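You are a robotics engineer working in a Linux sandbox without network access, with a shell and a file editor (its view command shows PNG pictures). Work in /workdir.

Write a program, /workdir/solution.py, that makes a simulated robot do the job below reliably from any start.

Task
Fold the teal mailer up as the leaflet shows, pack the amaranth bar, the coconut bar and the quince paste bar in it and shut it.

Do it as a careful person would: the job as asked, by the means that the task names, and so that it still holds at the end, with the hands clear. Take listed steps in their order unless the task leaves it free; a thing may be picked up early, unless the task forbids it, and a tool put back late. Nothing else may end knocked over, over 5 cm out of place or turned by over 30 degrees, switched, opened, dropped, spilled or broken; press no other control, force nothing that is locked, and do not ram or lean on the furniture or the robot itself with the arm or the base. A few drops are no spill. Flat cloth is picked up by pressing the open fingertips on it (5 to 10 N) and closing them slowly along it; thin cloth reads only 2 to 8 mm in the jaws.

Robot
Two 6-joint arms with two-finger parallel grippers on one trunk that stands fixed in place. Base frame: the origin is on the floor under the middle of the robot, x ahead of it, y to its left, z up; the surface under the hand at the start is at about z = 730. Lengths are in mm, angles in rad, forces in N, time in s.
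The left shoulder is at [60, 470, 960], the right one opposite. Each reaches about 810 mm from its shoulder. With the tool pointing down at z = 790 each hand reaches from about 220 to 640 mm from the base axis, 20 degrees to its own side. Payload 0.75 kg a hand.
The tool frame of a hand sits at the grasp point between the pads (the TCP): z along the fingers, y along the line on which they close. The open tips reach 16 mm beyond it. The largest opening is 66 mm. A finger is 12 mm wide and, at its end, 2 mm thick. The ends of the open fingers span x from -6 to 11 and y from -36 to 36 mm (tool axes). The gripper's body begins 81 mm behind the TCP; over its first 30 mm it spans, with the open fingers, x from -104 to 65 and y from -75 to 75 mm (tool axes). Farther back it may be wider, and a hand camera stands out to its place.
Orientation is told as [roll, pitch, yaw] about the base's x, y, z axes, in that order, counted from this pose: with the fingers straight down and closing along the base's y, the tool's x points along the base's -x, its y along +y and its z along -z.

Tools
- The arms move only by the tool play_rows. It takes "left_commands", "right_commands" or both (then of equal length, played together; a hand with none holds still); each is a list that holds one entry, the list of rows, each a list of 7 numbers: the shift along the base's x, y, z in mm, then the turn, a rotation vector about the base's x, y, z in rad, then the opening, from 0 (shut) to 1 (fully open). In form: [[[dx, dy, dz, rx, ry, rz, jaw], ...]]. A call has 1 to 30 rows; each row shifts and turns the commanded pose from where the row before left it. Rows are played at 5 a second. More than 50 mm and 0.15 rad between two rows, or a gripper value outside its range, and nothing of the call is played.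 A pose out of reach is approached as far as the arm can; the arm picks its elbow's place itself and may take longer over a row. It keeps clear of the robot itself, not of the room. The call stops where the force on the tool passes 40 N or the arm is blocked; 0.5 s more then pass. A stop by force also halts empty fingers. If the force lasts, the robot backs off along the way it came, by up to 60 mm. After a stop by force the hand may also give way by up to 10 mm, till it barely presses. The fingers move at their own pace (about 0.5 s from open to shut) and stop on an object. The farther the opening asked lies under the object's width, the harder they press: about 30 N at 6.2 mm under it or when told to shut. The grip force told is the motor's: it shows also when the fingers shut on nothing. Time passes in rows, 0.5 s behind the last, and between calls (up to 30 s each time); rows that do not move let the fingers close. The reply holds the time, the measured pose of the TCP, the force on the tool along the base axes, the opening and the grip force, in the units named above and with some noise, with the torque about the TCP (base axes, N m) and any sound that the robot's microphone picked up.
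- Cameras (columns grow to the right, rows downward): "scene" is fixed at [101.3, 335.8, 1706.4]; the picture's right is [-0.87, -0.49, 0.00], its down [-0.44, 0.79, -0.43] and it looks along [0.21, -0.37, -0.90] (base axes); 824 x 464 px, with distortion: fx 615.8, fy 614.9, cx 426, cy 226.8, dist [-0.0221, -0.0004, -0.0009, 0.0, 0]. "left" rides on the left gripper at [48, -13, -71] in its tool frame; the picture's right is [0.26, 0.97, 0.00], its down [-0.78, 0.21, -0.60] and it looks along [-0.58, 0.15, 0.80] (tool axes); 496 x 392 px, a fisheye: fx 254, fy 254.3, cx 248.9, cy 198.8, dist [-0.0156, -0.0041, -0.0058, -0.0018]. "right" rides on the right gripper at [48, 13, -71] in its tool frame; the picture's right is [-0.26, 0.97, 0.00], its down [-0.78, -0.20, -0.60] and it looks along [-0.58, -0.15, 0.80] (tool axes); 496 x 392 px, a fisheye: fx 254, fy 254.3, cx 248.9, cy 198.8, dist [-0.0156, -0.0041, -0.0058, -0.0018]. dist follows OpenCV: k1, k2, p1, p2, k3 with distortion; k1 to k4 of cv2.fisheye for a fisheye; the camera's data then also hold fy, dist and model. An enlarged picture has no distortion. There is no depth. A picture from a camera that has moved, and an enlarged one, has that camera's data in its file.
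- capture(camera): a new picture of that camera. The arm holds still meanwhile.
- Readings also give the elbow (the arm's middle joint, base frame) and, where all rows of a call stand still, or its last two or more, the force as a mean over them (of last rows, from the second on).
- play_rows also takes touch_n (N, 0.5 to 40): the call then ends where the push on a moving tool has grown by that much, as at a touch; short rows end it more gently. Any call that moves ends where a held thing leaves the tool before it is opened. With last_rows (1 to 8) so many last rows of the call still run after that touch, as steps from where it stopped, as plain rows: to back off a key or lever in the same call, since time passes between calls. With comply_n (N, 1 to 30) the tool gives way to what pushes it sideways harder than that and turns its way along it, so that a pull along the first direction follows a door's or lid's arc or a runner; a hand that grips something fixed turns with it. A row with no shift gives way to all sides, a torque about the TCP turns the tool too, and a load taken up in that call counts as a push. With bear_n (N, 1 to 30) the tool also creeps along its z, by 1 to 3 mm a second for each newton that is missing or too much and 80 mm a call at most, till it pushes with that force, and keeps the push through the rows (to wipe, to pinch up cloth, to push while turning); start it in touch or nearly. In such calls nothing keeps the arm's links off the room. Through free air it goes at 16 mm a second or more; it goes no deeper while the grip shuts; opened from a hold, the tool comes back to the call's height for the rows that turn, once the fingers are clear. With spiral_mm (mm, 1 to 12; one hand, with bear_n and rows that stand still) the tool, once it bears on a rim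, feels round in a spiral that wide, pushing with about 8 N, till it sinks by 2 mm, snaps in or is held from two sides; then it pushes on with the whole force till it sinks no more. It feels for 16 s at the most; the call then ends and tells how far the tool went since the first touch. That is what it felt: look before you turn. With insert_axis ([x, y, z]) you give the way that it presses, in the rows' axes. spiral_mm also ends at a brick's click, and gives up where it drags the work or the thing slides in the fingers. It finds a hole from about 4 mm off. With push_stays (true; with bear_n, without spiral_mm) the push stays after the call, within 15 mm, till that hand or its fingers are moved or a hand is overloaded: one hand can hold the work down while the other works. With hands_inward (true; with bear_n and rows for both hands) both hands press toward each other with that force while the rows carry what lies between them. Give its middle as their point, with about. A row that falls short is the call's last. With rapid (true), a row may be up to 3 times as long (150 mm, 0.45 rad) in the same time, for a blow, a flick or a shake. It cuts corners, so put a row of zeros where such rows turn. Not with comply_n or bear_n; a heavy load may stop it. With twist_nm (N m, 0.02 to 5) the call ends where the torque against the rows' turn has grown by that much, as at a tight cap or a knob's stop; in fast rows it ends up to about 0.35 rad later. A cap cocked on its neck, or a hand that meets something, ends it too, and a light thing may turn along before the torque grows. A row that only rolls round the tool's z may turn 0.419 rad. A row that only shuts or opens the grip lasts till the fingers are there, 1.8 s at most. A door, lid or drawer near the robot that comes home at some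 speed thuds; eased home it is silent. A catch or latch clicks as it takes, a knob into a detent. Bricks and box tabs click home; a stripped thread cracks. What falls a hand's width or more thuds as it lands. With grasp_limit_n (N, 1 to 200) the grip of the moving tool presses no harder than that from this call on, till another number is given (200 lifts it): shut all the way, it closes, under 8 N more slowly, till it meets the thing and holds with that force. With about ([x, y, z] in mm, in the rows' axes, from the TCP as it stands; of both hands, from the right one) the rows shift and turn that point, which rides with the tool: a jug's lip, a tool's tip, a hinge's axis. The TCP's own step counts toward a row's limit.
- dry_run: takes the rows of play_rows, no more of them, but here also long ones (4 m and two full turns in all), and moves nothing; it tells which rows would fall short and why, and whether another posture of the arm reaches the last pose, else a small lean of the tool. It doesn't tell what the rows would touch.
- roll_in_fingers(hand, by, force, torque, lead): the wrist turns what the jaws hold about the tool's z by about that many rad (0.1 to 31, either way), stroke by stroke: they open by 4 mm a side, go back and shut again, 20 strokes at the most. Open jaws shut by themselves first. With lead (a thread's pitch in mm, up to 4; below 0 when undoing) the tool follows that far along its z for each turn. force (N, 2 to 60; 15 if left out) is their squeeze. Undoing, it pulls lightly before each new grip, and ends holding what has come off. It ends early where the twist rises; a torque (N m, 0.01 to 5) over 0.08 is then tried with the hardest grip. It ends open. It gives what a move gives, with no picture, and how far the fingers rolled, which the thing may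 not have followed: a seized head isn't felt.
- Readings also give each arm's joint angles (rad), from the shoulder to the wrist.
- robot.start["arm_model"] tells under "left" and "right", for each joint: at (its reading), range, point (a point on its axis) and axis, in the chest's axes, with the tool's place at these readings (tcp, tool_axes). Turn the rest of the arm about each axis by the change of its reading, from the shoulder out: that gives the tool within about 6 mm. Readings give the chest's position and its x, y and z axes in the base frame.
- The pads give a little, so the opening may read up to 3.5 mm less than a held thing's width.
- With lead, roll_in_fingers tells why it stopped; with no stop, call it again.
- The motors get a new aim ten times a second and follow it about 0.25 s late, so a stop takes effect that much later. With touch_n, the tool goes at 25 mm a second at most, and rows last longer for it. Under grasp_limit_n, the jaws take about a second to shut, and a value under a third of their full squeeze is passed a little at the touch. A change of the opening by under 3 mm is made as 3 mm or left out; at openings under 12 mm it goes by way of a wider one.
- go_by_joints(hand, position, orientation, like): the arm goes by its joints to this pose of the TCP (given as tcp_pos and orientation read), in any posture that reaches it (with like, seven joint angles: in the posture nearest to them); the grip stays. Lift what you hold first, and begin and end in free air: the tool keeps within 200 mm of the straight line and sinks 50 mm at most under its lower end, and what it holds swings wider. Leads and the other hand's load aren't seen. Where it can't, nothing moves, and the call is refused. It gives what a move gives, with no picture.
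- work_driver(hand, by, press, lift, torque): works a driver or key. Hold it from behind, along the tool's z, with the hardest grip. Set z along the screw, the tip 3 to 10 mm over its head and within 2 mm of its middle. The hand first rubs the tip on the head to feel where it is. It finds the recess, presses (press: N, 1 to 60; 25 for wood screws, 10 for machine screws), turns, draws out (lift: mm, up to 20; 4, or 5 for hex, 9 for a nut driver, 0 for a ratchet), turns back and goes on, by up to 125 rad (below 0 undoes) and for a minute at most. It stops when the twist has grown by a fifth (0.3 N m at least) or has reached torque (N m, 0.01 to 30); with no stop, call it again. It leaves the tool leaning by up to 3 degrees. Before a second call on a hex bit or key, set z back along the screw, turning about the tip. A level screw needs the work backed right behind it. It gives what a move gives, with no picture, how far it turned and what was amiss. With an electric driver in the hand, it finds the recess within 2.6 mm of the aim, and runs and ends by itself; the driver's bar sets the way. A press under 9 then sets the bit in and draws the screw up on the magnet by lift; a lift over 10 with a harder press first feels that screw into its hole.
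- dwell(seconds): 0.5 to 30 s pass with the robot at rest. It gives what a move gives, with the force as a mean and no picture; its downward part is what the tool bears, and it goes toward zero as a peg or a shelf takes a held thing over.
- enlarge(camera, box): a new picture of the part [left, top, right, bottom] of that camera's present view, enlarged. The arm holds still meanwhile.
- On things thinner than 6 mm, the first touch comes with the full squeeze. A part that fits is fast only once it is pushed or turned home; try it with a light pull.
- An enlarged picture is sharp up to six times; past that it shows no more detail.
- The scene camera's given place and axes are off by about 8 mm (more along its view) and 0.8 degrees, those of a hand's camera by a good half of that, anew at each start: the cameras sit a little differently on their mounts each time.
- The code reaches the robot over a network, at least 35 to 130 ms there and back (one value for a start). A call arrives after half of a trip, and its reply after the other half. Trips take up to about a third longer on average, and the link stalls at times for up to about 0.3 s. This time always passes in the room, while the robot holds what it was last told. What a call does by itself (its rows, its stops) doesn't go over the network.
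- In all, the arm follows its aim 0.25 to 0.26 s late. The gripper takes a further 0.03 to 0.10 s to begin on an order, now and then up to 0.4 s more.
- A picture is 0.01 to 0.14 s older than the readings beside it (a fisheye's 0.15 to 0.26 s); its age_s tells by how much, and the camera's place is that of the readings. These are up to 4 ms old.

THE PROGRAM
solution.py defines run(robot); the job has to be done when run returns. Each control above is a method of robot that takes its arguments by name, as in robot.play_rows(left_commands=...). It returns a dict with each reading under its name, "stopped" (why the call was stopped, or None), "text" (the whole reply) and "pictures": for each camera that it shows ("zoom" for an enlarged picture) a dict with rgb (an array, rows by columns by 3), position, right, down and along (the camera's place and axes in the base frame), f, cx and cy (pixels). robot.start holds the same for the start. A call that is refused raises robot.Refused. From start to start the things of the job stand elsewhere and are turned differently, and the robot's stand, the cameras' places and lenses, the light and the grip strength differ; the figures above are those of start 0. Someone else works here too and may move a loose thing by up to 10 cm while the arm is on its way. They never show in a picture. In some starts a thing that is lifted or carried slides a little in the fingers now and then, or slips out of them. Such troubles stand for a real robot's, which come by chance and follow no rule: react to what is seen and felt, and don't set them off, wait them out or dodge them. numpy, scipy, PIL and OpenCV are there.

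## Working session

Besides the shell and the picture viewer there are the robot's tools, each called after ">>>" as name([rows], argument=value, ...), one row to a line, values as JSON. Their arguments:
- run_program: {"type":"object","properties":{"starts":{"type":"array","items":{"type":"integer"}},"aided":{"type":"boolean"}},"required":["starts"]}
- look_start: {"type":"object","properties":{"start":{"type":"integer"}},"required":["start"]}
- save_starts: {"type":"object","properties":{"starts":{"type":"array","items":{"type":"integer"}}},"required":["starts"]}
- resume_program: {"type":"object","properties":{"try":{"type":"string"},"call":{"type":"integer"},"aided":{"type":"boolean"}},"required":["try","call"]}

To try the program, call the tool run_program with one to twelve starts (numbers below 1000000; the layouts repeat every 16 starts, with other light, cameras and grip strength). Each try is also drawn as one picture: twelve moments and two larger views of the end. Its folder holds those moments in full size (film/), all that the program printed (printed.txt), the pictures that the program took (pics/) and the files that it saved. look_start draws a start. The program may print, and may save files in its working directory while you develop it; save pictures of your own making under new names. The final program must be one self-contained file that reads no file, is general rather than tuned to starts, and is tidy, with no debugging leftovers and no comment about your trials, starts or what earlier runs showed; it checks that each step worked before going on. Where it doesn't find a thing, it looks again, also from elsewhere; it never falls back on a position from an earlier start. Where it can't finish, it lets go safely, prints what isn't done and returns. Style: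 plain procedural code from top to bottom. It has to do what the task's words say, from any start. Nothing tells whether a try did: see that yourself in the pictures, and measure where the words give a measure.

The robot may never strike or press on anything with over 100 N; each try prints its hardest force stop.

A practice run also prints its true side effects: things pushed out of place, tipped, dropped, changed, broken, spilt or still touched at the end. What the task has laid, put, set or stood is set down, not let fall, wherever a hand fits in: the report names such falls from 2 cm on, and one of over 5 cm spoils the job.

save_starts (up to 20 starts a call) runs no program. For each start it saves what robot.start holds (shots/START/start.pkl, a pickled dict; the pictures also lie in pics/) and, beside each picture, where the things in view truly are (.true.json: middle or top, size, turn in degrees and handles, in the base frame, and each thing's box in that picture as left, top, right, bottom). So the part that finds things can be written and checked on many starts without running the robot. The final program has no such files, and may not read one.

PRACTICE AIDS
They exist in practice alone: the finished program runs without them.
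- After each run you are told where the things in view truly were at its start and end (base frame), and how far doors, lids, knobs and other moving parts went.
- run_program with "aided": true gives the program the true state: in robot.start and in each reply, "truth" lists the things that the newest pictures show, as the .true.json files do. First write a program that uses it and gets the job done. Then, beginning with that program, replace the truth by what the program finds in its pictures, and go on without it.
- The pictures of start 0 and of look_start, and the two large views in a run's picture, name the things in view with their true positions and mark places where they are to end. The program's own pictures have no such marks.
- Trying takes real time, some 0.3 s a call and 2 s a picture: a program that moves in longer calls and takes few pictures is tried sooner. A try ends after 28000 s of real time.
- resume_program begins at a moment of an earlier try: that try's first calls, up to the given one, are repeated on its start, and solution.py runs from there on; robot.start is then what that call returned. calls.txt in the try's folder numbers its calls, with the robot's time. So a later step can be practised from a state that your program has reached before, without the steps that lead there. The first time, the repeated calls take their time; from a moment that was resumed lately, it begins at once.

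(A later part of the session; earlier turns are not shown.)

```bash
cd /workdir; ls; ls src dev; wc -l src/*.py dev/*.py; cat dev/mk.sh; cat dev/lg.sh
```

```text
__pycache__
dev
geo.py
pics
runs
shots
show.py
solution.py
src
start0
dev:
base.py
cal_all.pkl
dry.py
e1.py
e10.py
e2.py
e3.py
e4.py
e5.py
e6.py
e7.py
e8.py
e9.py
exp.py
exp1.txt
f1.py
f10.py
f11.py
f12.py
f13.py
f2.py
f3.py
f4.py
f5.py
f6.py
f7.py
f8.py
f9.py
hand.py
harness.py
kin.py
lay.py
lg.sh
lib.py
lib2.py
mk.sh
model.py
mont.py
mot.py
mot2.py
opt.py
p1.py
p2.py
p3.py
p4.py
p5.py
p6.py
p7.py
p8.py
p9.py
pl.py
pl2.py
rect.png
rect.py
rect2.py
t1.py
t10.py
t11.py
t2.py
t3.py
t4.py
t5.py
t6.py
t7.py
t8.py
t9.py
u1.py
u2.py
u3.py
u4.py

src:
a_geom.py
b_arm.py
c_see.py
d_track.py
e_drag.py
f_fold.py
   160 src/a_geom.py
   236 src/b_arm.py
   191 src/c_see.py
   190 src/d_track.py
    81 src/e_drag.py
    66 src/f_fold.py
    66 dev/base.py
    42 dev/dry.py
    15 dev/e1.py
    19 dev/e10.py
    14 dev/e2.py
    21 dev/e3.py
    10 dev/e4.py
    18 dev/e5.py
    15 dev/e6.py
    17 dev/e7.py
    24 dev/e8.py
    20 dev/e9.py
    42 dev/exp.py
     2 dev/f1.py
    67 dev/f10.py
    62 dev/f11.py
    28 dev/f12.py
    44 dev/f13.py
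    34 dev/f2.py
    33 dev/f3.py
    38 dev/f4.py
    31 dev/f5.py
    45 dev/f6.py
    32 dev/f7.py
    19 dev/f8.py
    32 dev/f9.py
    37 dev/hand.py
    59 dev/harness.py
    28 dev/kin.py
    13 dev/lay.py
     4 dev/lib.py
    15 dev/lib2.py
    77 dev/model.py
    13 dev/mont.py
   134 dev/mot.py
    47 dev/mot2.py
     7 dev/opt.py
    15 dev/p1.py
    23 dev/p2.py
    10 dev/p3.py
    16 dev/p4.py
    19 dev/p5.py
    13 dev/p6.py
    16 dev/p7.py
    13 dev/p8.py
    10 dev/p9.py
    63 dev/pl.py
    49 dev/pl2.py
    21 dev/rect.py
    21 dev/rect2.py
    14 dev/t1.py
    14 dev/t10.py
    17 dev/t11.py
    17 dev/t2.py
    56 dev/t3.py
    14 dev/t4.py
    22 dev/t5.py
     5 dev/t6.py
    11 dev/t7.py
    29 dev/t8.py
    10 dev/t9.py
     9 dev/u1.py
    21 dev/u2.py
     6 dev/u3.py
    31 dev/u4.py
  2713 total
cd /workdir; cat src/[a-y]_*.py dev/harness.py dev/$1.py > solution.py; python3 -m py_compile solution.py
cat $(ls -d /workdir/runs/${1:-}* | tail -1)/log.txt | cut -c1-290 | sed 's/| est.*| true/|/'; date
```

```bash
cd /workdir; cat src/a_geom.py src/b_arm.py
```

```text
import time
from types import SimpleNamespace

import cv2
import numpy as np
from scipy.optimize import least_squares
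from scipy.spatial.transform import Rotation

LEFT, RIGHT = 'left', 'right'
SIDE = {LEFT: 1, RIGHT: -1}
OTHER = {LEFT: RIGHT, RIGHT: LEFT}
UP = np.array([0., 0., 1.])

world = SimpleNamespace()                       # robot, newest reply, scene camera
box = SimpleNamespace()                         # the mailer's place and crease angles
arms = {hand: SimpleNamespace() for hand in SIDE}


class GiveUp(Exception):
    """A step can't be finished."""


# ---------------------------------------------------------------- geometry

def unit(v):
    return np.asarray(v, float) / np.linalg.norm(v)


def turn_by(vector):
    return cv2.Rodrigues(np.asarray(vector, float))[0]


def turn_of(matrix):
    return Rotation.from_matrix(matrix).as_rotvec()


def about_y(angle):
    c, s = np.cos(angle), np.sin(angle)
    return np.array([[c, 0, s], [0, 1, 0], [-s, 0, c]])


def about_z(angle):
    c, s = np.cos(angle), np.sin(angle)
    return np.array([[c, -s, 0], [s, c, 0], [0, 0, 1]])


def heading(matrix):
    return np.arctan2(matrix[1, 0], matrix[0, 0])


def inside(polygon, points):
    a, b = polygon[None], np.roll(polygon, -1, 0)[None]
    x, y = points[:, :1], points[:, 1:2]
    cut = a[..., 0] + (b[..., 0] - a[..., 0]) * (y - a[..., 1]) / (b[..., 1] - a[..., 1] + 1e-9)
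    return (((a[..., 1] > y) != (b[..., 1] > y)) & (x < cut)).sum(1) % 2 == 1


# ---------------------------------------------------------------- the mailer
# The mailer's frame lies in the middle of its floor: x to the right wall, y to the lid, z up.

HALF_CARD = 1.5


def mailer_panels():
    """Each panel's parent, a point on its crease, the crease's direction and its flat outline."""
    def mirrored(half):
        return half + [(-x, y) for x, y in half[::-1]]

    table = {
        'floor': (None, (0, 0), (0, 0), mirrored([(83.3, -51.5), (83.3, 51.5)])),
        'front': ('floor', (0, -51.5), (-1, 0), mirrored(
            [(1, -99.2), (6, -100.8), (9.4, -104.4), (11.2, -110.1), (80.3, -110.1), (80.3, -51.5)])),
        'back': ('floor', (0, 51.5), (1, 0), mirrored([(80.3, 51.5), (80.3, 110.6)])),
        'lid': ('back', (0, 110.6), (1, 0), mirrored([(72.6, 110.6), (72.6, 210)])),
        'tuck': ('lid', (0, 210), (1, 0), mirrored(
            [(67.5, 210), (67.5, 241.4), (65.9, 249.3), (61, 256.6), (54.2, 261.2), (45.7, 262.9)]))}
    for hand, side in SIDE.items():
        for name, parent, crease, outline in (
                ('outer', 'floor', 83.3,
                 [(83.3, -51.6), (89, -53), (142.4, -53), (142.4, 53), (89, 53), (83.3, 51.6)]),
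                ('top', hand + ' outer', 142.4, [(142.4, -48.7), (149.2, -48.4), (149.2, 48.4), (142.4, 48.7)]),
                ('inner', hand + ' top', 149.2, [(149.2, -48.4), (205.6, -45.5), (205.6, 45.5), (149.2, 48.4)]),
                ('front ear', 'front', 79.9,
                 [(79.9, -108), (101.8, -106.8), (127, -92.4), (127, -59), (122.8, -54.7), (79.9, -54.7)]),
                ('back ear', 'back', 79.9,
                 [(79.9, 54.7), (122.8, 54.7), (127, 59), (127, 92.4), (101.8, 106.8), (79.9, 108)]),
                ('wing', 'lid', 72.1,
                 [(72.1, 113.4), (80, 114.4), (85.8, 116.7), (96.6, 123.6), (105.8, 132.6), (114, 143),
                  (121.9, 155.6), (121.9, 186), (72.1, 204.2)])):
            table[f'{hand} {name}'] = (parent, (-side * crease, 0), (0, side),
                                       [(-side * x, y) for x, y in outline][::-side])
    return {name: SimpleNamespace(parent=parent, pivot=np.array([*pivot, 0.]), axis=np.array([*axis, 0.]),
                                  outline=np.array(outline, float))
            for name, (parent, pivot, axis, outline) in table.items()}


PANELS = mailer_panels()


def panel_frames(angles):
    """Turn and shift that bring each panel from the flat blank to its folded place."""
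    frames = {None: (np.eye(3), np.zeros(3))}
    for name, panel in PANELS.items():
        fold = turn_by(panel.axis * np.radians(angles.get(name, 0)))
        turn, shift = frames[panel.parent]
        frames[name] = (turn @ fold, turn @ (panel.pivot - fold @ panel.pivot) + shift)
    del frames[None]
    return frames


def cut_edges():
    """Points along the blank's outline: their panel's number, place and outward direction."""
    found = []
    for number, panel in enumerate(PANELS.values()):
        for a, b in zip(panel.outline, np.roll(panel.outline, -1, 0)):
            count = int(np.linalg.norm(b - a) / 4.5)
            along = unit(b - a)
            found += [(number, *(a + (b - a) * (i + .5) / count), 0, along[1], -along[0], 0) for i in range(count)]
    found = np.array(found)
    free = ~np.any([inside(panel.outline, found[:, 1:3] + .8 * found[:, 4:6]) for panel in PANELS.values()], 0)
    return found[free, 0].astype(int), found[free, 1:4], found[free, 4:7]


EDGE_PANEL, EDGE_POINT, EDGE_OUT = cut_edges()


def at(x, y, z):
    """A point of the mailer's frame in the base frame."""
    return box.centre + box.turn @ [x, y, z]


def in_box(point):
    return (point - box.centre) @ box.turn


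def on_panel(name, point, angles=None):
    """Where a point of the flat blank is now, or would be with some crease angles changed."""
    turn, shift = panel_frames({**box.angles, **(angles or {})})[name]
    return at(*(turn @ np.asarray(point, float) + shift))


def tilt(lean, toward):
    side = np.radians(toward)
    return turn_by(np.radians(lean) * np.array([-np.sin(side), np.cos(side), 0]))


def leaning(lean, toward, spin):
    """Fingers down, the camera on the side `spin`, the wrist leant to the side `toward` (degrees)."""
    return tilt(lean, toward) @ about_z(np.radians(spin)) @ np.diag([1., -1, -1])


def tool(hand, lean, toward, spin, second_lean=(0, 0)):
    """The same in the mailer's frame, and then leant to another side: told for the right hand, mirrored for the left."""
    turn = tilt(*second_lean) @ leaning(lean, toward, spin)
    return box.turn @ (turn if hand == RIGHT else np.diag([-1, 1, 1]) @ turn @ np.diag([1, -1, 1]))


def own(hand, x, y, z=0.):
    """A point told for the right hand's half of the mailer, in this hand's half."""
    return np.array([-SIDE[hand] * x, y, z], float)

# ---------------------------------------------------------------- the arms

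DOWN = np.diag([-1., 1., -1.])                  # the tool's axes at orientation zero
TIP = np.array([3.5, 0, 17.3])                  # between the fingers' ends, in the tool frame
OPENING = 66.
LINKS = np.array([(0, 0, 0), (60, 0, 300), (0, 0, 0), (0, 0, 300), (0, 0, 0), (0, 0, 200.)])
STIFFNESS = np.array([240, 265, 227, 60, 80, 20.])              # N m per rad
FRICTION = np.array([3.5, 17.3, 7.8, 4.6, 4.9, 5.8]) * 1e-3     # how far a moving joint trails for it
SHOULDER_STOP, ELBOW_STRAIGHT = 1.215, .3
ERROR_SPREAD = np.array([.02, .02, .02, .04, .04, .04, 4, 4, 3, 1.5, 1.5, 1.5])


def shoulder(hand):
    return np.array([60., 470 * SIDE[hand], 960])


def forward(hand, joints):
    place, turn = shoulder(hand), np.eye(3)
    for number, (angle, link) in enumerate(zip(joints, LINKS)):
        turn = turn @ (about_y(angle) if number in (1, 2, 4) else about_z(-SIDE[hand] * angle))
        place = place + turn @ link
    return place, turn


def inverse(hand, place, turn, near=None):
    """The joint angles for a pose of the TCP, or None out of reach."""
    side, upper, bend = SIDE[hand], np.hypot(60, 300), np.arctan2(60, 300)
    wrist = place - 200 * turn[:, 2] - shoulder(hand)
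    span = np.linalg.norm(wrist)
    if span > upper + 299.5:
        return None
    swing = np.arctan2(wrist[1], wrist[0])
    lift = (np.arctan2(np.hypot(*wrist[:2]), wrist[2]) - bend
            - np.arccos(np.clip((upper ** 2 + span ** 2 - 300 ** 2) / (2 * upper * span), -1, 1)))
    elbow = np.pi + bend - np.arccos(np.clip((upper ** 2 + 300 ** 2 - span ** 2) / (600 * upper), -1, 1))
    rest = (about_z(swing) @ about_y(lift + elbow)).T @ turn
    postures = [np.array([-side * swing, lift, elbow, -side * np.arctan2(g * rest[1, 2], g * rest[0, 2]),
                          g * np.arccos(np.clip(rest[2, 2], -1, 1)),
                          -side * np.arctan2(g * rest[2, 1], -g * rest[2, 0])]) for g in (1, -1)]
    return postures[0] if near is None else min(postures, key=lambda q: np.abs(q - near)[3:5].sum())


def read_pose(hand):
    reply = world.reply
    return (np.array(reply[hand + '_tcp_pos'], float),
            Rotation.from_euler('xyz', reply[hand + '_orientation']).as_matrix() @ DOWN)


def read_joints(hand):
    told = np.delete(np.array(world.reply[hand + '_joint angles'], float), 2)
    exact = inverse(hand, *read_pose(hand), told)
    return told if exact is None else exact


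def tip_at(hand, joints, errors=None):
    """The fingertips' true pose at these readings, given the arm's measured errors."""
    errors = arms[hand].errors if errors is None else errors
    place, turn = forward(hand, joints + errors[:6])
    return place + errors[6:9] + turn @ (errors[9:] + TIP), turn


def tip_pose(hand, joints=None):
    place, turn = tip_at(hand, read_joints(hand) if joints is None else joints)
    return place + arms[hand].offset, turn


def joints_for(hand, tip, turn, near=None):
    arm = arms[hand]
    joints = inverse(hand, tip - arm.offset - arm.errors[6:9] - turn @ (arm.errors[9:] + TIP), turn, near)
    if joints is None or joints[1] - arm.errors[1] > SHOULDER_STOP or joints[2] - arm.errors[2] < ELBOW_STRAIGHT:
        raise GiveUp(f'a place is out of the {hand} arm\'s reach')
    return joints - arm.errors[:6]


def giving(joints, work):
    """How far the soft joints give under the load whose work (N m) at a posture is `work`."""
    return np.array([work(joints + nudge) - work(joints) for nudge in 1e-5 * np.eye(6)]) / 1e-5 / STIFFNESS


def leads(hand, joints):
    """How far the command has to be ahead of each joint, when it rises and when it falls."""
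    def weight(q):
        place, turn = forward(hand, q)
        return 3.01 * np.cos(q[1]) - .6 * np.sin(q[1]) + .00525 * place[2] - .606 * turn[2, 2] - .019 * turn[2, 0]

    sag = giving(joints, weight)
    return sag + np.outer([1, -1], FRICTION + .22 * np.abs(sag)) + arms[hand].extra_leads


def trail(hand):
    """How far the commanded joints are ahead of the read ones."""
    joints = read_joints(hand)
    commanded = inverse(hand, *arms[hand].command, joints)
    return leads(hand, joints).mean(0) if commanded is None else commanded - joints


def anchor(hand):
    """Plan on from where the arm has really got to, without load."""
    arm = arms[hand]
    arm.joints = arm.aim = read_joints(hand)
    arm.travelled, arm.push = np.zeros(6), np.zeros(3)
    rising, falling = leads(hand, arm.joints)
    arm.slack = np.clip((trail(hand) - falling) / (rising - falling), 0, 1)


def row_to(hand, joints, jaw, push):
    """The rows to one posture: each joint's command is led by its friction, its sag and the push."""
    arm = arms[hand]
    aim = joints + (giving(joints, lambda q: tip_at(hand, q)[0] @ push / 1000) if push.any() else 0)
    change = aim - arm.aim
    moves = np.abs(change) > .0012
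    arm.slack = np.where(moves, change > 0, arm.slack)
    arm.travelled = np.where(moves, change + arm.travelled * (change * arm.travelled > 0), arm.travelled)
    rising, falling = leads(hand, joints)
    place, turn = forward(hand, aim + falling + arm.slack * (rising - falling))
    shift, twist = place - arm.command[0], turn_of(turn @ arm.command[1].T)
    count = int(max(np.linalg.norm(shift) / 48, np.linalg.norm(twist) / .145)) + 1
    arm.command, arm.aim = (place, turn), np.where(moves, aim, arm.aim)
    arm.joints, arm.jaw, arm.push = joints, jaw, push
    return [[*map(float, shift / count), *map(float, twist / count), float(jaw)]] * count


def rows_to(hand, tip=None, turn=None, jaw=None, push=None, step=10):
    """Rows straight from the planned pose to a new one; what isn't given is kept."""
    arm, rows = arms[hand], []
    (old_tip, old_turn), old_jaw, old_push = tip_pose(hand, arm.joints), arm.jaw, arm.push
    arm.turn = arm.turn if turn is None else turn
    shift = np.zeros(3) if tip is None else tip - old_tip
    twist = turn_of(arm.turn @ old_turn.T)
    opening = 0 if jaw is None else jaw - old_jaw
    load = np.zeros(3) if push is None else push - old_push
    count = int(max(np.linalg.norm(shift) / step, 130 * np.linalg.norm(twist) / step, np.linalg.norm(load) / 4.1)) + 1
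    for part in np.arange(1, count + 1) / count:
        joints = joints_for(hand, old_tip + shift * part, turn_by(twist * part) @ old_turn, arm.joints)
        rows += row_to(hand, joints, np.clip(old_jaw + opening * part, 0, 1), old_push + load * part)
    return rows


def command_outright(hand, joints):
    """Go to these joint angles; after it the commanded pose is known, whatever it was before."""
    arm = arms[hand]
    arm.command = forward(hand, joints)
    world.reply = world.robot.go_by_joints(
        hand=hand, position=arm.command[0].tolist(), like=np.insert(joints, 2, 0).tolist(),
        orientation=Rotation.from_matrix(arm.command[1] @ DOWN).as_euler('xyz').tolist())
    anchor(hand)


def resync(hand):
    """In free air, after a call that has changed the commanded pose by itself."""
    command_outright(hand, read_joints(hand) + leads(hand, read_joints(hand)).mean(0))


def play(rows, **options):
    """Play the rows of one hand or both. False if they were cut short."""
    length = max(map(len, rows.values()))
    rows = {hand: part + [[0.] * 6 + part[-1][6:]] * (length - len(part)) for hand, part in rows.items()}
    for first in range(0, length, 30):
        reply = world.reply = world.robot.play_rows(
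            **{hand + '_commands': [part[first:first + 30]] for hand, part in rows.items()}, **options)
        if reply['stopped'] or 'out of reach' in reply['text']:
            note('CUT', [l[:150] for l in reply['text'].split('\n') if 'reach' in l])
            for hand in rows:
                arms[hand].command = read_pose(hand)
                anchor(hand)
            return False
    return True


def move(hand, *tips, **how):
    return play({hand: [row for tip in tips or [None] for row in rows_to(hand, tip, **how)]})


def learn_leads(hand):
    """After a move through free air: how far each joint has trailed in the direction that it went."""
    arm, behind = arms[hand], trail(hand)
    LEADLOG.append((hand, arm.joints, arm.travelled, behind, leads(hand, arm.joints)))
    rising = arm.travelled > 0
    miss = np.clip(behind - np.where(rising, *leads(hand, arm.joints)), -.012, .012) * (np.abs(arm.travelled) > .015)
    arm.extra_leads = arm.extra_leads + miss * np.where([rising, ~rising], .5, .1)
    anchor(hand)


def place_tip(hand, tip, turn=None, jaw=None, tries=2, step=15):
    """Straight through free air, and once more if the tip isn't there."""
    for _ in range(tries):
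        anchor(hand)
        move(hand, tip, turn=turn, jaw=jaw, step=step)
        learn_leads(hand)
        if np.linalg.norm(tip_pose(hand)[0] - tip) < 1:
            break


def rows_by_joints(hand, tip, turn, jaw):
    arm = arms[hand]
    anchor(hand)
    start, goal = arm.joints, joints_for(hand, tip, turn)
    count = int(max(np.linalg.norm(tip - tip_pose(hand)[0]) / 40, np.abs(goal - start).max() / .13)) + 1
    arm.turn = turn
    return [row for i in range(count)
            for row in row_to(hand, start + (goal - start) * (i + 1) / count, arm.jaw if jaw is None else jaw, arm.push)]


def travel(hand, tip, turn, jaw=None):
    """A long way through free air, straight in the joints."""
    travel_both({hand: (tip, turn, jaw)})


def travel_both(goals):
    play({hand: rows_by_joints(hand, *goal) for hand, goal in goals.items()})
    for hand in goals:
        learn_leads(hand)


def touch_down(hand, point, force):
    """Lower the tip onto a level face at this point and press; the height at which it stands."""
    play({hand: rows_to(hand, point, step=6) + rows_to(hand, push=-force * UP)})
    return tip_pose(hand)[0][2]


def lift(hand, height, step=20):
    anchor(hand)
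    move(hand, tip_pose(hand)[0] + height * UP, step=step)


def draw_back(hand, length, step=20):
    """Leave along the fingers' own line."""
    anchor(hand)
    tip, turn = tip_pose(hand)
    move(hand, tip - length * turn[:, 2], step=step)


def wait(seconds):
    world.reply = world.robot.dwell(seconds=seconds)
```

```bash
cd /workdir; cat src/c_see.py src/d_track.py
```

```text
# ---------------------------------------------------------------- pictures

def project(picture, points, camera):
    """Pixels of points, for a camera pose (place, axes) given in the points' frame."""
    q = (np.atleast_2d(points) - camera[0]) @ camera[1]
    model, k = picture.get('model'), picture.get('dist')
    if model == 'fisheye':
        off = np.hypot(q[:, 0], q[:, 1]) + 1e-9
        angle = np.arctan2(off, q[:, 2])
        x, y = q[:, :2].T * angle * np.polyval([*k[3::-1], 1], angle ** 2) / off
    else:
        x, y = q[:, :2].T / np.maximum(q[:, 2], 1e-3)
        if model is not None:
            r2 = np.minimum(x * x + y * y, 2)
            gain = 1 + r2 * (k[0] + r2 * (k[1] + r2 * k[4]))
            x, y = (x * gain + 2 * k[2] * x * y + k[3] * (r2 + 2 * x * x),
                    y * gain + k[2] * (r2 + 2 * y * y) + 2 * k[3] * x * y)
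    return np.column_stack([picture['f'] * x + picture['cx'], picture.get('fy', picture['f']) * y + picture['cy']])


def told_camera(picture):
    axes = np.column_stack([picture['right'], picture['down'], picture['along']]).astype(float)
    u, _, v = np.linalg.svd(axes)
    return np.array(picture['position'], float), u @ v


def sample(image, pixels):
    """Values of a one-channel image at pixels of any shape; nan outside it."""
    flat = pixels.reshape(-1, pixels.shape[-2], 2).astype(np.float32)
    values = cv2.remap(image, flat[..., 0], flat[..., 1], cv2.INTER_LINEAR, borderValue=float('nan'))
    return values.reshape(pixels.shape[:-1])


def colours(picture):
    """Per pixel: the amount of teal, its share of the brightness, and the brightness."""
    if 'teal' not in picture:
        r, g, b = cv2.split(cv2.GaussianBlur(picture['rgb'].astype(np.float32), (0, 0), .6))
        picture['teal'] = (.6 * g + .4 * b - r, (np.minimum(g, 1.15 * b) - r) / (g + 25),
                           np.maximum(np.maximum(r, g), b))
    return picture['teal']


def edge_points(angles, eye, chosen=slice(None)):
    """The outline of the faces turned to the eye: points, outward and lengthwise directions."""
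    frames = list(panel_frames(angles).values())
    turns = np.array([frame[0] for frame in frames])[EDGE_PANEL[chosen]]
    points = np.einsum('nij,nj->ni', turns, EDGE_POINT[chosen]) + np.array([f[1] for f in frames])[EDGE_PANEL[chosen]]
    out, normal = np.einsum('nij,nj->ni', turns, EDGE_OUT[chosen]), turns[:, :, 2]
    facing = np.sign(((eye - points) * normal).sum(1))
    return points + HALF_CARD * facing[:, None] * normal, out, np.cross(normal, out)


def in_plain_sight(points, angles, eye):
    seen = np.ones(len(points), bool)
    for panel, (turn, shift) in zip(PANELS.values(), panel_frames(angles).values()):
        local, source = (points - shift) @ turn, (eye - shift) @ turn
        behind = np.flatnonzero(seen & (local[:, 2] * np.sign(source[2]) < -.5))
        part = local[behind, 2:] / (local[behind, 2:] - source[2])
        seen[behind] = ~inside(panel.outline, (local[behind] + part * (source - local[behind]))[:, :2])
    return seen


def edge_pixels(picture, camera, angles):
    """For the outline points in sight: their numbers, pixels, outward directions and pixels per mm."""
    points, out, along = edge_points(angles, camera[0])
    pixels = project(picture, points, camera)
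    tangent = project(picture, points + along, camera) - pixels
    across = np.column_stack([tangent[:, 1], -tangent[:, 0]]) / (np.linalg.norm(tangent, axis=1)[:, None] + 1e-9)
    spread = ((project(picture, points + out, camera) - pixels) * across).sum(1)
    scale = picture['f'] / np.linalg.norm(points - camera[0], axis=1)
    height, width = picture['rgb'].shape[:2]
    usable = (np.abs(spread) > .12 * scale) & (np.abs(pixels - [width / 2, height / 2]) < [width / 2 - 3, height / 2 - 3]).all(1)
    if picture.get('model') == 'fisheye':
        usable &= np.linalg.norm(pixels - [picture['cx'], picture['cy']], axis=1) < .49 * width
    chosen = np.flatnonzero(usable)
    chosen = chosen[in_plain_sight(points[chosen], angles, camera[0])]
    return chosen, pixels[chosen], (across * np.sign(spread)[:, None])[chosen], scale[chosen]


def find_edges(picture, pixels, outward, reach):
    """From each pixel, the way along `outward` to where teal ends; nan if not within `reach` pixels."""
    amount, share, bright = colours(picture)
    steps = np.arange(-np.ceil(reach.max()) - 3, np.ceil(reach.max()) + 3.1, .5)
    probes = pixels[:, None] + outward[:, None] * steps[None, :, None]
    amount, share, bright = sample(amount, probes), sample(share, probes), sample(bright, probes)
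    middle = steps[5:-5]
    fall = np.nan_to_num(amount[:, 3:-7] - amount[:, 7:-3]) / (np.nan_to_num(amount[:, :-10]).clip(0) + 20)
    good = (share[:, :-10] > .2) & (np.minimum(share[:, 10:], share[:, 8:-2]) < .6 * share[:, :-10])
    score = np.where(good & (np.abs(middle) < reach[:, None] + .5), fall * np.exp(-.35 * (middle / reach[:, None]) ** 2), 0)
    best, rows = np.clip(score.argmax(1), 1, len(middle) - 2), np.arange(len(pixels))
    before, peak, after = fall[rows, best - 1], fall[rows, best], fall[rows, best + 1]
    fine = np.clip(.5 * (before - after) / np.minimum(before - 2 * peak + after, -1e-6), -1, 1)
    return np.where(score.max(1) > .12, middle[best] + .5 * fine, np.nan)


def fit_outline(picture, camera, angles, spread, loose=None, reaches=(12, 8, 5, 3, 2, 1.5), pivot=(0, 0, 0)):
    """Refine a camera's pose in the mailer's frame, and the crease angles named in `loose`.

    `spread` tells how far the pose may be off (shifts in mm, turns about `pivot` in rad) and
    `loose` the same for angles. Gives the pose, the angles, the number of outline points that
    fit, and what remains uncertain of each value."""
    names, pivot = list(loose or {}), np.asarray(pivot, float)
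    spread = np.array([*spread, *[loose[name] for name in names]], float)
    nudges = np.diag([.02] * 3 + [1e-4] * 3 + [.02] * len(names))

    def state(x):
        turn = turn_by(x[3:6])
        return ((pivot + turn @ (camera[0] - pivot) + x[:3], turn @ camera[1]),
                {**angles, **{name: angles.get(name, 0) + change for name, change in zip(names, x[6:])}})

    def misses(x):
        pose, folded = state(x)
        return ((project(picture, edge_points(folded, eye, chosen)[0], pose) - targets) * outward).sum(1) / noise

    x, fitting, information = np.zeros(len(spread)), 0, np.diag(spread ** -2)
    for reach in reaches:
        eye = state(x)[0][0]
        chosen, pixels, outward, scale = edge_pixels(picture, *state(x))
        if len(chosen) < 8:
            break
        ways = find_edges(picture, pixels, outward, np.clip(reach * scale, 2.5, 45))
        found = ~np.isnan(ways)
        chosen, outward, noise = chosen[found], outward[found], np.hypot(.6, .5 * scale[found])
        targets = pixels[found] + outward * ways[found, None]
        if len(chosen) < 8:
            break
        for _ in range(3):
            miss = misses(x)
            slopes = np.column_stack([(misses(x + nudge) - miss) / nudge.sum() for nudge in nudges])
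            weight = .3 / (1 + (miss / max(reach / 2.5, .8)) ** 2)
            information = (slopes.T * weight) @ slopes + np.diag(spread ** -2)
            x = x - np.linalg.solve(information, (slopes.T * weight) @ miss + x / spread ** 2)
        fitting = int((np.abs(misses(x)) < 1.2).sum())
    return *state(x), fitting, np.sqrt(np.diag(np.linalg.inv(information)))


# The fingers as the hand's camera sees them: outline points in the tool frame and their directions.

def finger_outline(width):
    points, directions = [], []
    for side in (1, -1):
        face = width / 2 - .08
        for a in np.linspace(2, 36, 18):
            points.append([8.5 + .209 * a, side * (face + .99 + .408 * a), TIP[2] - a])
            directions.append([.209, side * .408, -1])
        for a in np.linspace(.15, .85, 7):
            points.append([8.5 - 10.05 * a, side * face, TIP[2]])
            directions.append([1, 0, 0])
        for a in np.linspace(2, 44, 18):
            points.append([-1.55 - .339 * a, side * (face + .088 * a), TIP[2] - a])
            directions.append([.339, -side * .088, 1])
    return np.array(points), np.array(directions)


def measure_mount(hand, picture):
    """Where the hand's camera really sits in the tool frame, from the open fingers in its picture."""
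    place, turn = read_pose(hand)
    told = told_camera(picture)
    nominal = ((told[0] - place) @ turn, turn.T @ told[1])
    points, directions = finger_outline(world.reply[hand + '_width'])

    def mount(x):
        return nominal[0] + x[:3], turn_by(x[3:]) @ nominal[1]

    def outline(x):
        pixels = project(picture, points, mount(x))
        tangent = project(picture, points + .1 * directions, mount(x)) - pixels
        across = np.column_stack([tangent[:, 1], -tangent[:, 0]]) / np.linalg.norm(tangent, axis=1)[:, None]
        middles = np.repeat(pixels.reshape(2, -1, 2).mean(1), len(points) // 2, 0)
        return pixels, across * np.sign(((pixels - middles) * across).sum(1))[:, None]

    def contrast(x):
        pixels, out = outline(x)
        return np.nansum(np.clip(sample(shade, pixels + 3 * out) - sample(shade, pixels - 3 * out), -.5, .5))

    bright = colours(picture)[2]
    shade, sideways = np.log(bright + 30), np.arange(-10, 10.1, 1.25)
    x = max((np.r_[nominal[1] @ [a, b, c], 0, 0, 0] for a in sideways for b in sideways for c in (-9, -4.5, 0, 4.5, 9)),
            key=contrast)
    for reach in (7, 4, 2, 2):
        pixels, out = outline(x)
        steps = np.arange(-reach - 1, reach + 1.1, .25)
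        values = sample(bright, pixels[:, None] + out[:, None] * steps[None, :, None])
        rise = np.nan_to_num(values[:, 4:] - values[:, :-4])
        targets, clear = pixels + out * steps[2:-2][rise.argmax(1), None], rise.max(1) > 8
        x = least_squares(lambda x: np.r_[((project(picture, points, mount(x)) - targets) * out).sum(1) * clear,
                                          x / [8, 8, 8, .008, .008, .008]],
                          x, loss='cauchy', f_scale=max(.7, reach / 5), x_scale=[1, 1, 1, .005, .005, .005]).x
    return mount(x)


# ---------------------------------------------------------------- keeping track of the mailer

TABLE = 730.
GRID_STEP = 4.
GRID = np.stack(np.meshgrid(np.arange(-100, 1000, GRID_STEP), np.arange(-800, 600, GRID_STEP), indexing='ij'), -1)


def from_above(image, picture, camera, height):
    """An image laid out on the level plane at this height, one value per grid cell."""
    points = np.column_stack([GRID.reshape(-1, 2), np.full(GRID[..., 0].size, height)])
    pixels = project(picture, points, camera)
    pixels[(points - camera[0]) @ camera[1][:, 2] < 20] = -9
    return sample(image, pixels.reshape(GRID.shape))


def search_mailer(picture, camera, turns, radius):
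    """The place whose outline covers the teal best, within `radius` of the present one, and how well."""
    teal = from_above(colours(picture)[1], picture, camera, box.centre[2])
    evidence = np.where(np.isnan(teal), 0, np.where(teal > .22, 1, -.5)).astype(np.float32)
    far = np.linalg.norm(GRID - box.centre[:2], axis=2) > radius
    frames, eye, best = panel_frames(box.angles), camera[0] - box.centre, (-np.inf,)
    for change in turns:
        turn, shape = about_z(change) @ box.turn, np.zeros((161, 161), np.uint8)
        for name, panel in PANELS.items():
            corners = (np.pad(panel.outline, ((0, 0), (0, 1))) @ frames[name][0].T + frames[name][1]) @ turn.T
            shadow = corners + (corners - eye) * corners[:, 2:] / (eye[2] - corners[:, 2:])
            cv2.fillPoly(shape, [np.round((shadow[:, 1::-1] / GRID_STEP + 80) * 16).astype(np.int32)], 1, shift=4)
        pattern = 2. * shape - cv2.dilate(shape, np.ones((11, 11), np.uint8))
        match = np.where(far, -np.inf, cv2.filter2D(evidence, -1, pattern.astype(np.float32), borderType=0))
        cell = np.unravel_index(match.argmax(), match.shape)
        if match[cell] > best[0]:
            best = (match[cell], np.array([*GRID[cell], box.centre[2]]), turn, match[cell] / shape.sum())
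    return best[1:]


def in_box_frame(camera):
    return in_box(camera[0]), box.turn.T @ camera[1]


def scene_view():
    return world.robot.capture(camera='scene')['pictures']['scene']


def scene_zoom(points, margin):
    """An enlarged scene picture of these points and `margin` mm around them."""
    picture = world.scene_picture
    height, width = picture['rgb'].shape[:2]
    pixels = project(picture, points, world.scene_camera)
    room = margin * picture['f'] / np.linalg.norm(np.mean(points, 0) - world.scene_camera[0])
    low, high = pixels.min(0) - room, pixels.max(0) + room
    half = np.array([width, height]) / 2 * np.clip(((high - low) / [width, height]).max(), 1 / 6, .99)
    middle = np.clip((low + high) / 2, half, [width, height] - half)
    area = [float(v) for v in (*(middle - half), *(middle + half))]
    return world.robot.enlarge(camera='scene', box=area)['pictures']['zoom']


def mailer_zoom(margin=25):
    return scene_zoom(edge_points(box.angles, UP)[0] @ box.turn.T + box.centre, margin)


def set_box_by(seen, camera):
    """Put the mailer where a camera, seen at this pose in its frame, says."""
    box.turn = about_z(heading(camera[1] @ seen[1].T))
    box.centre = np.array([*(camera[0] - box.turn @ seen[0])[:2], box.centre[2]])


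def watch(loose=None, picture=None, shift=6.):
    """Measure the mailer's place and some crease angles with the scene camera."""
    picture = picture or mailer_zoom()
    seen, box.angles, fitting, doubt = fit_outline(
        picture, in_box_frame(world.scene_camera), box.angles, (shift, shift, .01, 1e-5, 1e-5, shift / 120), loose)
    set_box_by(seen, world.scene_camera)
    return fitting


def hand_view(hand):
    """A picture from the hand's camera at rest, and where that camera is thought to be."""
    time.sleep(.25)
    picture = world.robot.capture(camera=hand)['pictures'][hand]
    return picture, hand_camera(hand)


def hand_camera(hand):
    (tip, turn), mount = tip_pose(hand), arms[hand].mount
    return tip + turn @ (mount[0] - TIP), turn @ mount[1]


def tip_by_camera(hand, camera):
    mount = arms[hand].mount
    turn = camera[1] @ mount[1].T
    return camera[0] - turn @ (mount[0] - TIP), turn


def sighting_misses(hand, sightings, errors):
    misses = [errors / ERROR_SPREAD]
    for joints, seen_tip, seen_turn in sightings:
        tip, turn = tip_at(hand, joints, errors)
        misses += [(tip - seen_tip) / 1.5, turn_of(turn @ seen_turn.T) / .008]
    return np.concatenate(misses)


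def look(hand, loose=None):
    """Measure with the hand's camera where the mailer lies beside its fingertips, and some crease angles."""
    picture, camera = hand_view(hand)
    tip = tip_pose(hand)[0]
    seen, angles, fitting, doubt = fit_outline(picture, in_box_frame(camera), box.angles, (5, 5, 2.5, .015, .015, .03),
                                               loose, pivot=in_box(tip))
    seen_tip = tip_by_camera(hand, seen)[0]
    note('look', hand, fitting, doubt[:3], 'moved', seen_tip - in_box(tip), 'offset', arms[hand].offset @ box.turn)
    if fitting < 25:
        return False
    box.angles, box.turn = angles, about_z(heading(camera[1] @ seen[1].T))
    shift = tip - at(*seen_tip)
    box.centre, arms[hand].offset = box.centre + shift * [1, 1, 0], arms[hand].offset - shift * UP
    return True


# ---------------------------------------------------------------- getting ready

def aside(hand):
    return np.array([350., 290 * SIDE[hand] - 30, 960]), DOWN


def stand_aside(*hands, jaw=None):
    travel_both({hand: (*aside(hand), jaw) for hand in hands or SIDE})


def begin(robot):
    world.robot, world.reply = robot, robot.start
    world.scene_picture = robot.start['pictures']['scene']
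    world.scene_camera = told_camera(world.scene_picture)
    box.centre, box.turn, box.angles = np.array([400, -100, TABLE + HALF_CARD]), np.eye(3), {}
    for hand, arm in arms.items():
        arm.errors, arm.offset = np.zeros(12), np.zeros(3)
        arm.extra_leads = np.zeros((2, 6)) + [0, -.0066, .001, .001, -.001, 0]
        arm.jaw, arm.turn = .95, DOWN
        command_outright(hand, joints_for(hand, *aside(hand)))


def find_blank():
    """Find the flat blank in the scene picture; gives that camera's pose in the blank's frame."""
    box.centre, box.turn, quality = search_mailer(scene_view(), world.scene_camera, np.radians(np.arange(0, 360, 4)), 500)
    if quality < .35:
        raise GiveUp('the flat mailer is not to be seen')
    picture, seen = mailer_zoom(40), in_box_frame(world.scene_camera)
    seen = fit_outline(picture, seen, {}, (20, 20, 12, .005, .005, .05), reaches=(20, 14, 9, 6))[0]
    seen, _, fitting, doubt = fit_outline(picture, seen, {}, (20, 20, 12, .012, .012, .05))
    note('scene', quality, fitting, doubt)
    return seen


def survey():
    """Look at the flat blank from several poses; that gives its place, the arms' errors and the scene camera's."""
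    scene_seen, sightings = find_blank(), {hand: [] for hand in SIDE}
    middle = np.array([np.clip(box.centre[0], 330, 380), np.clip(box.centre[1], -110, -40), box.centre[2]])
    for hand, side in SIDE.items():
        for place, lean, spin in (((40, 70, 150), 18, 0), ((10, 20, 100), 35, -55), ((60, 50, 110), 25, 35)):
            travel(hand, middle + np.multiply(place, (1, side, 1)), leaning(lean, 100 * side, 180 + spin * side))
            time.sleep(.25)
            picture = world.robot.capture(camera=hand)['pictures'][hand]
            if not hasattr(arms[hand], 'mount'):
                arms[hand].mount = measure_mount(hand, picture)
            camera = hand_camera(hand)
            centre, turn, _ = search_mailer(picture, camera, np.radians(np.arange(-10, 11, 2.5)), 70)
            seen = (camera[0] - centre) @ turn, turn.T @ camera[1]
            seen = fit_outline(picture, seen, {}, (15, 15, 12, .06, .06, .06), reaches=(25, 18, 12, 8))[0]
            seen, _, fitting, doubt = fit_outline(picture, seen, {}, (15, 15, 12, .06, .06, .06))
            note('survey', hand, fitting, doubt[:3])
            if fitting >= 50:
                sightings[hand].append((read_joints(hand), *tip_by_camera(hand, seen)))
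        stand_aside(hand)
        if not sightings[hand]:
            raise GiveUp(f'the {hand} camera does not see the mailer')

    def placed(x, hand):
        return [(joints, x[:3] + about_z(x[3]) @ tip, about_z(x[3]) @ turn) for joints, tip, turn in sightings[hand]]

    def misses(x):
        return np.concatenate([[(x[2] - TABLE - HALF_CARD) / 3]] + [
            sighting_misses(hand, placed(x, hand), errors) for hand, errors in zip(SIDE, x[4:].reshape(2, -1))])

    x = least_squares(misses, np.r_[box.centre, heading(box.turn), np.zeros(24)], loss='soft_l1',
                      x_scale=np.r_[5, 5, 5, .02, ERROR_SPREAD, ERROR_SPREAD]).x
    box.centre, box.turn = x[:3], about_z(x[3])
    world.scene_camera = at(*scene_seen[0]), box.turn @ scene_seen[1]
    for hand, errors in zip(SIDE, x[4:].reshape(2, -1)):
        arms[hand].errors = errors
        note(hand, errors[:6] * 1e3, errors[6:], sighting_misses(hand, placed(x, hand), errors)[12:])
```

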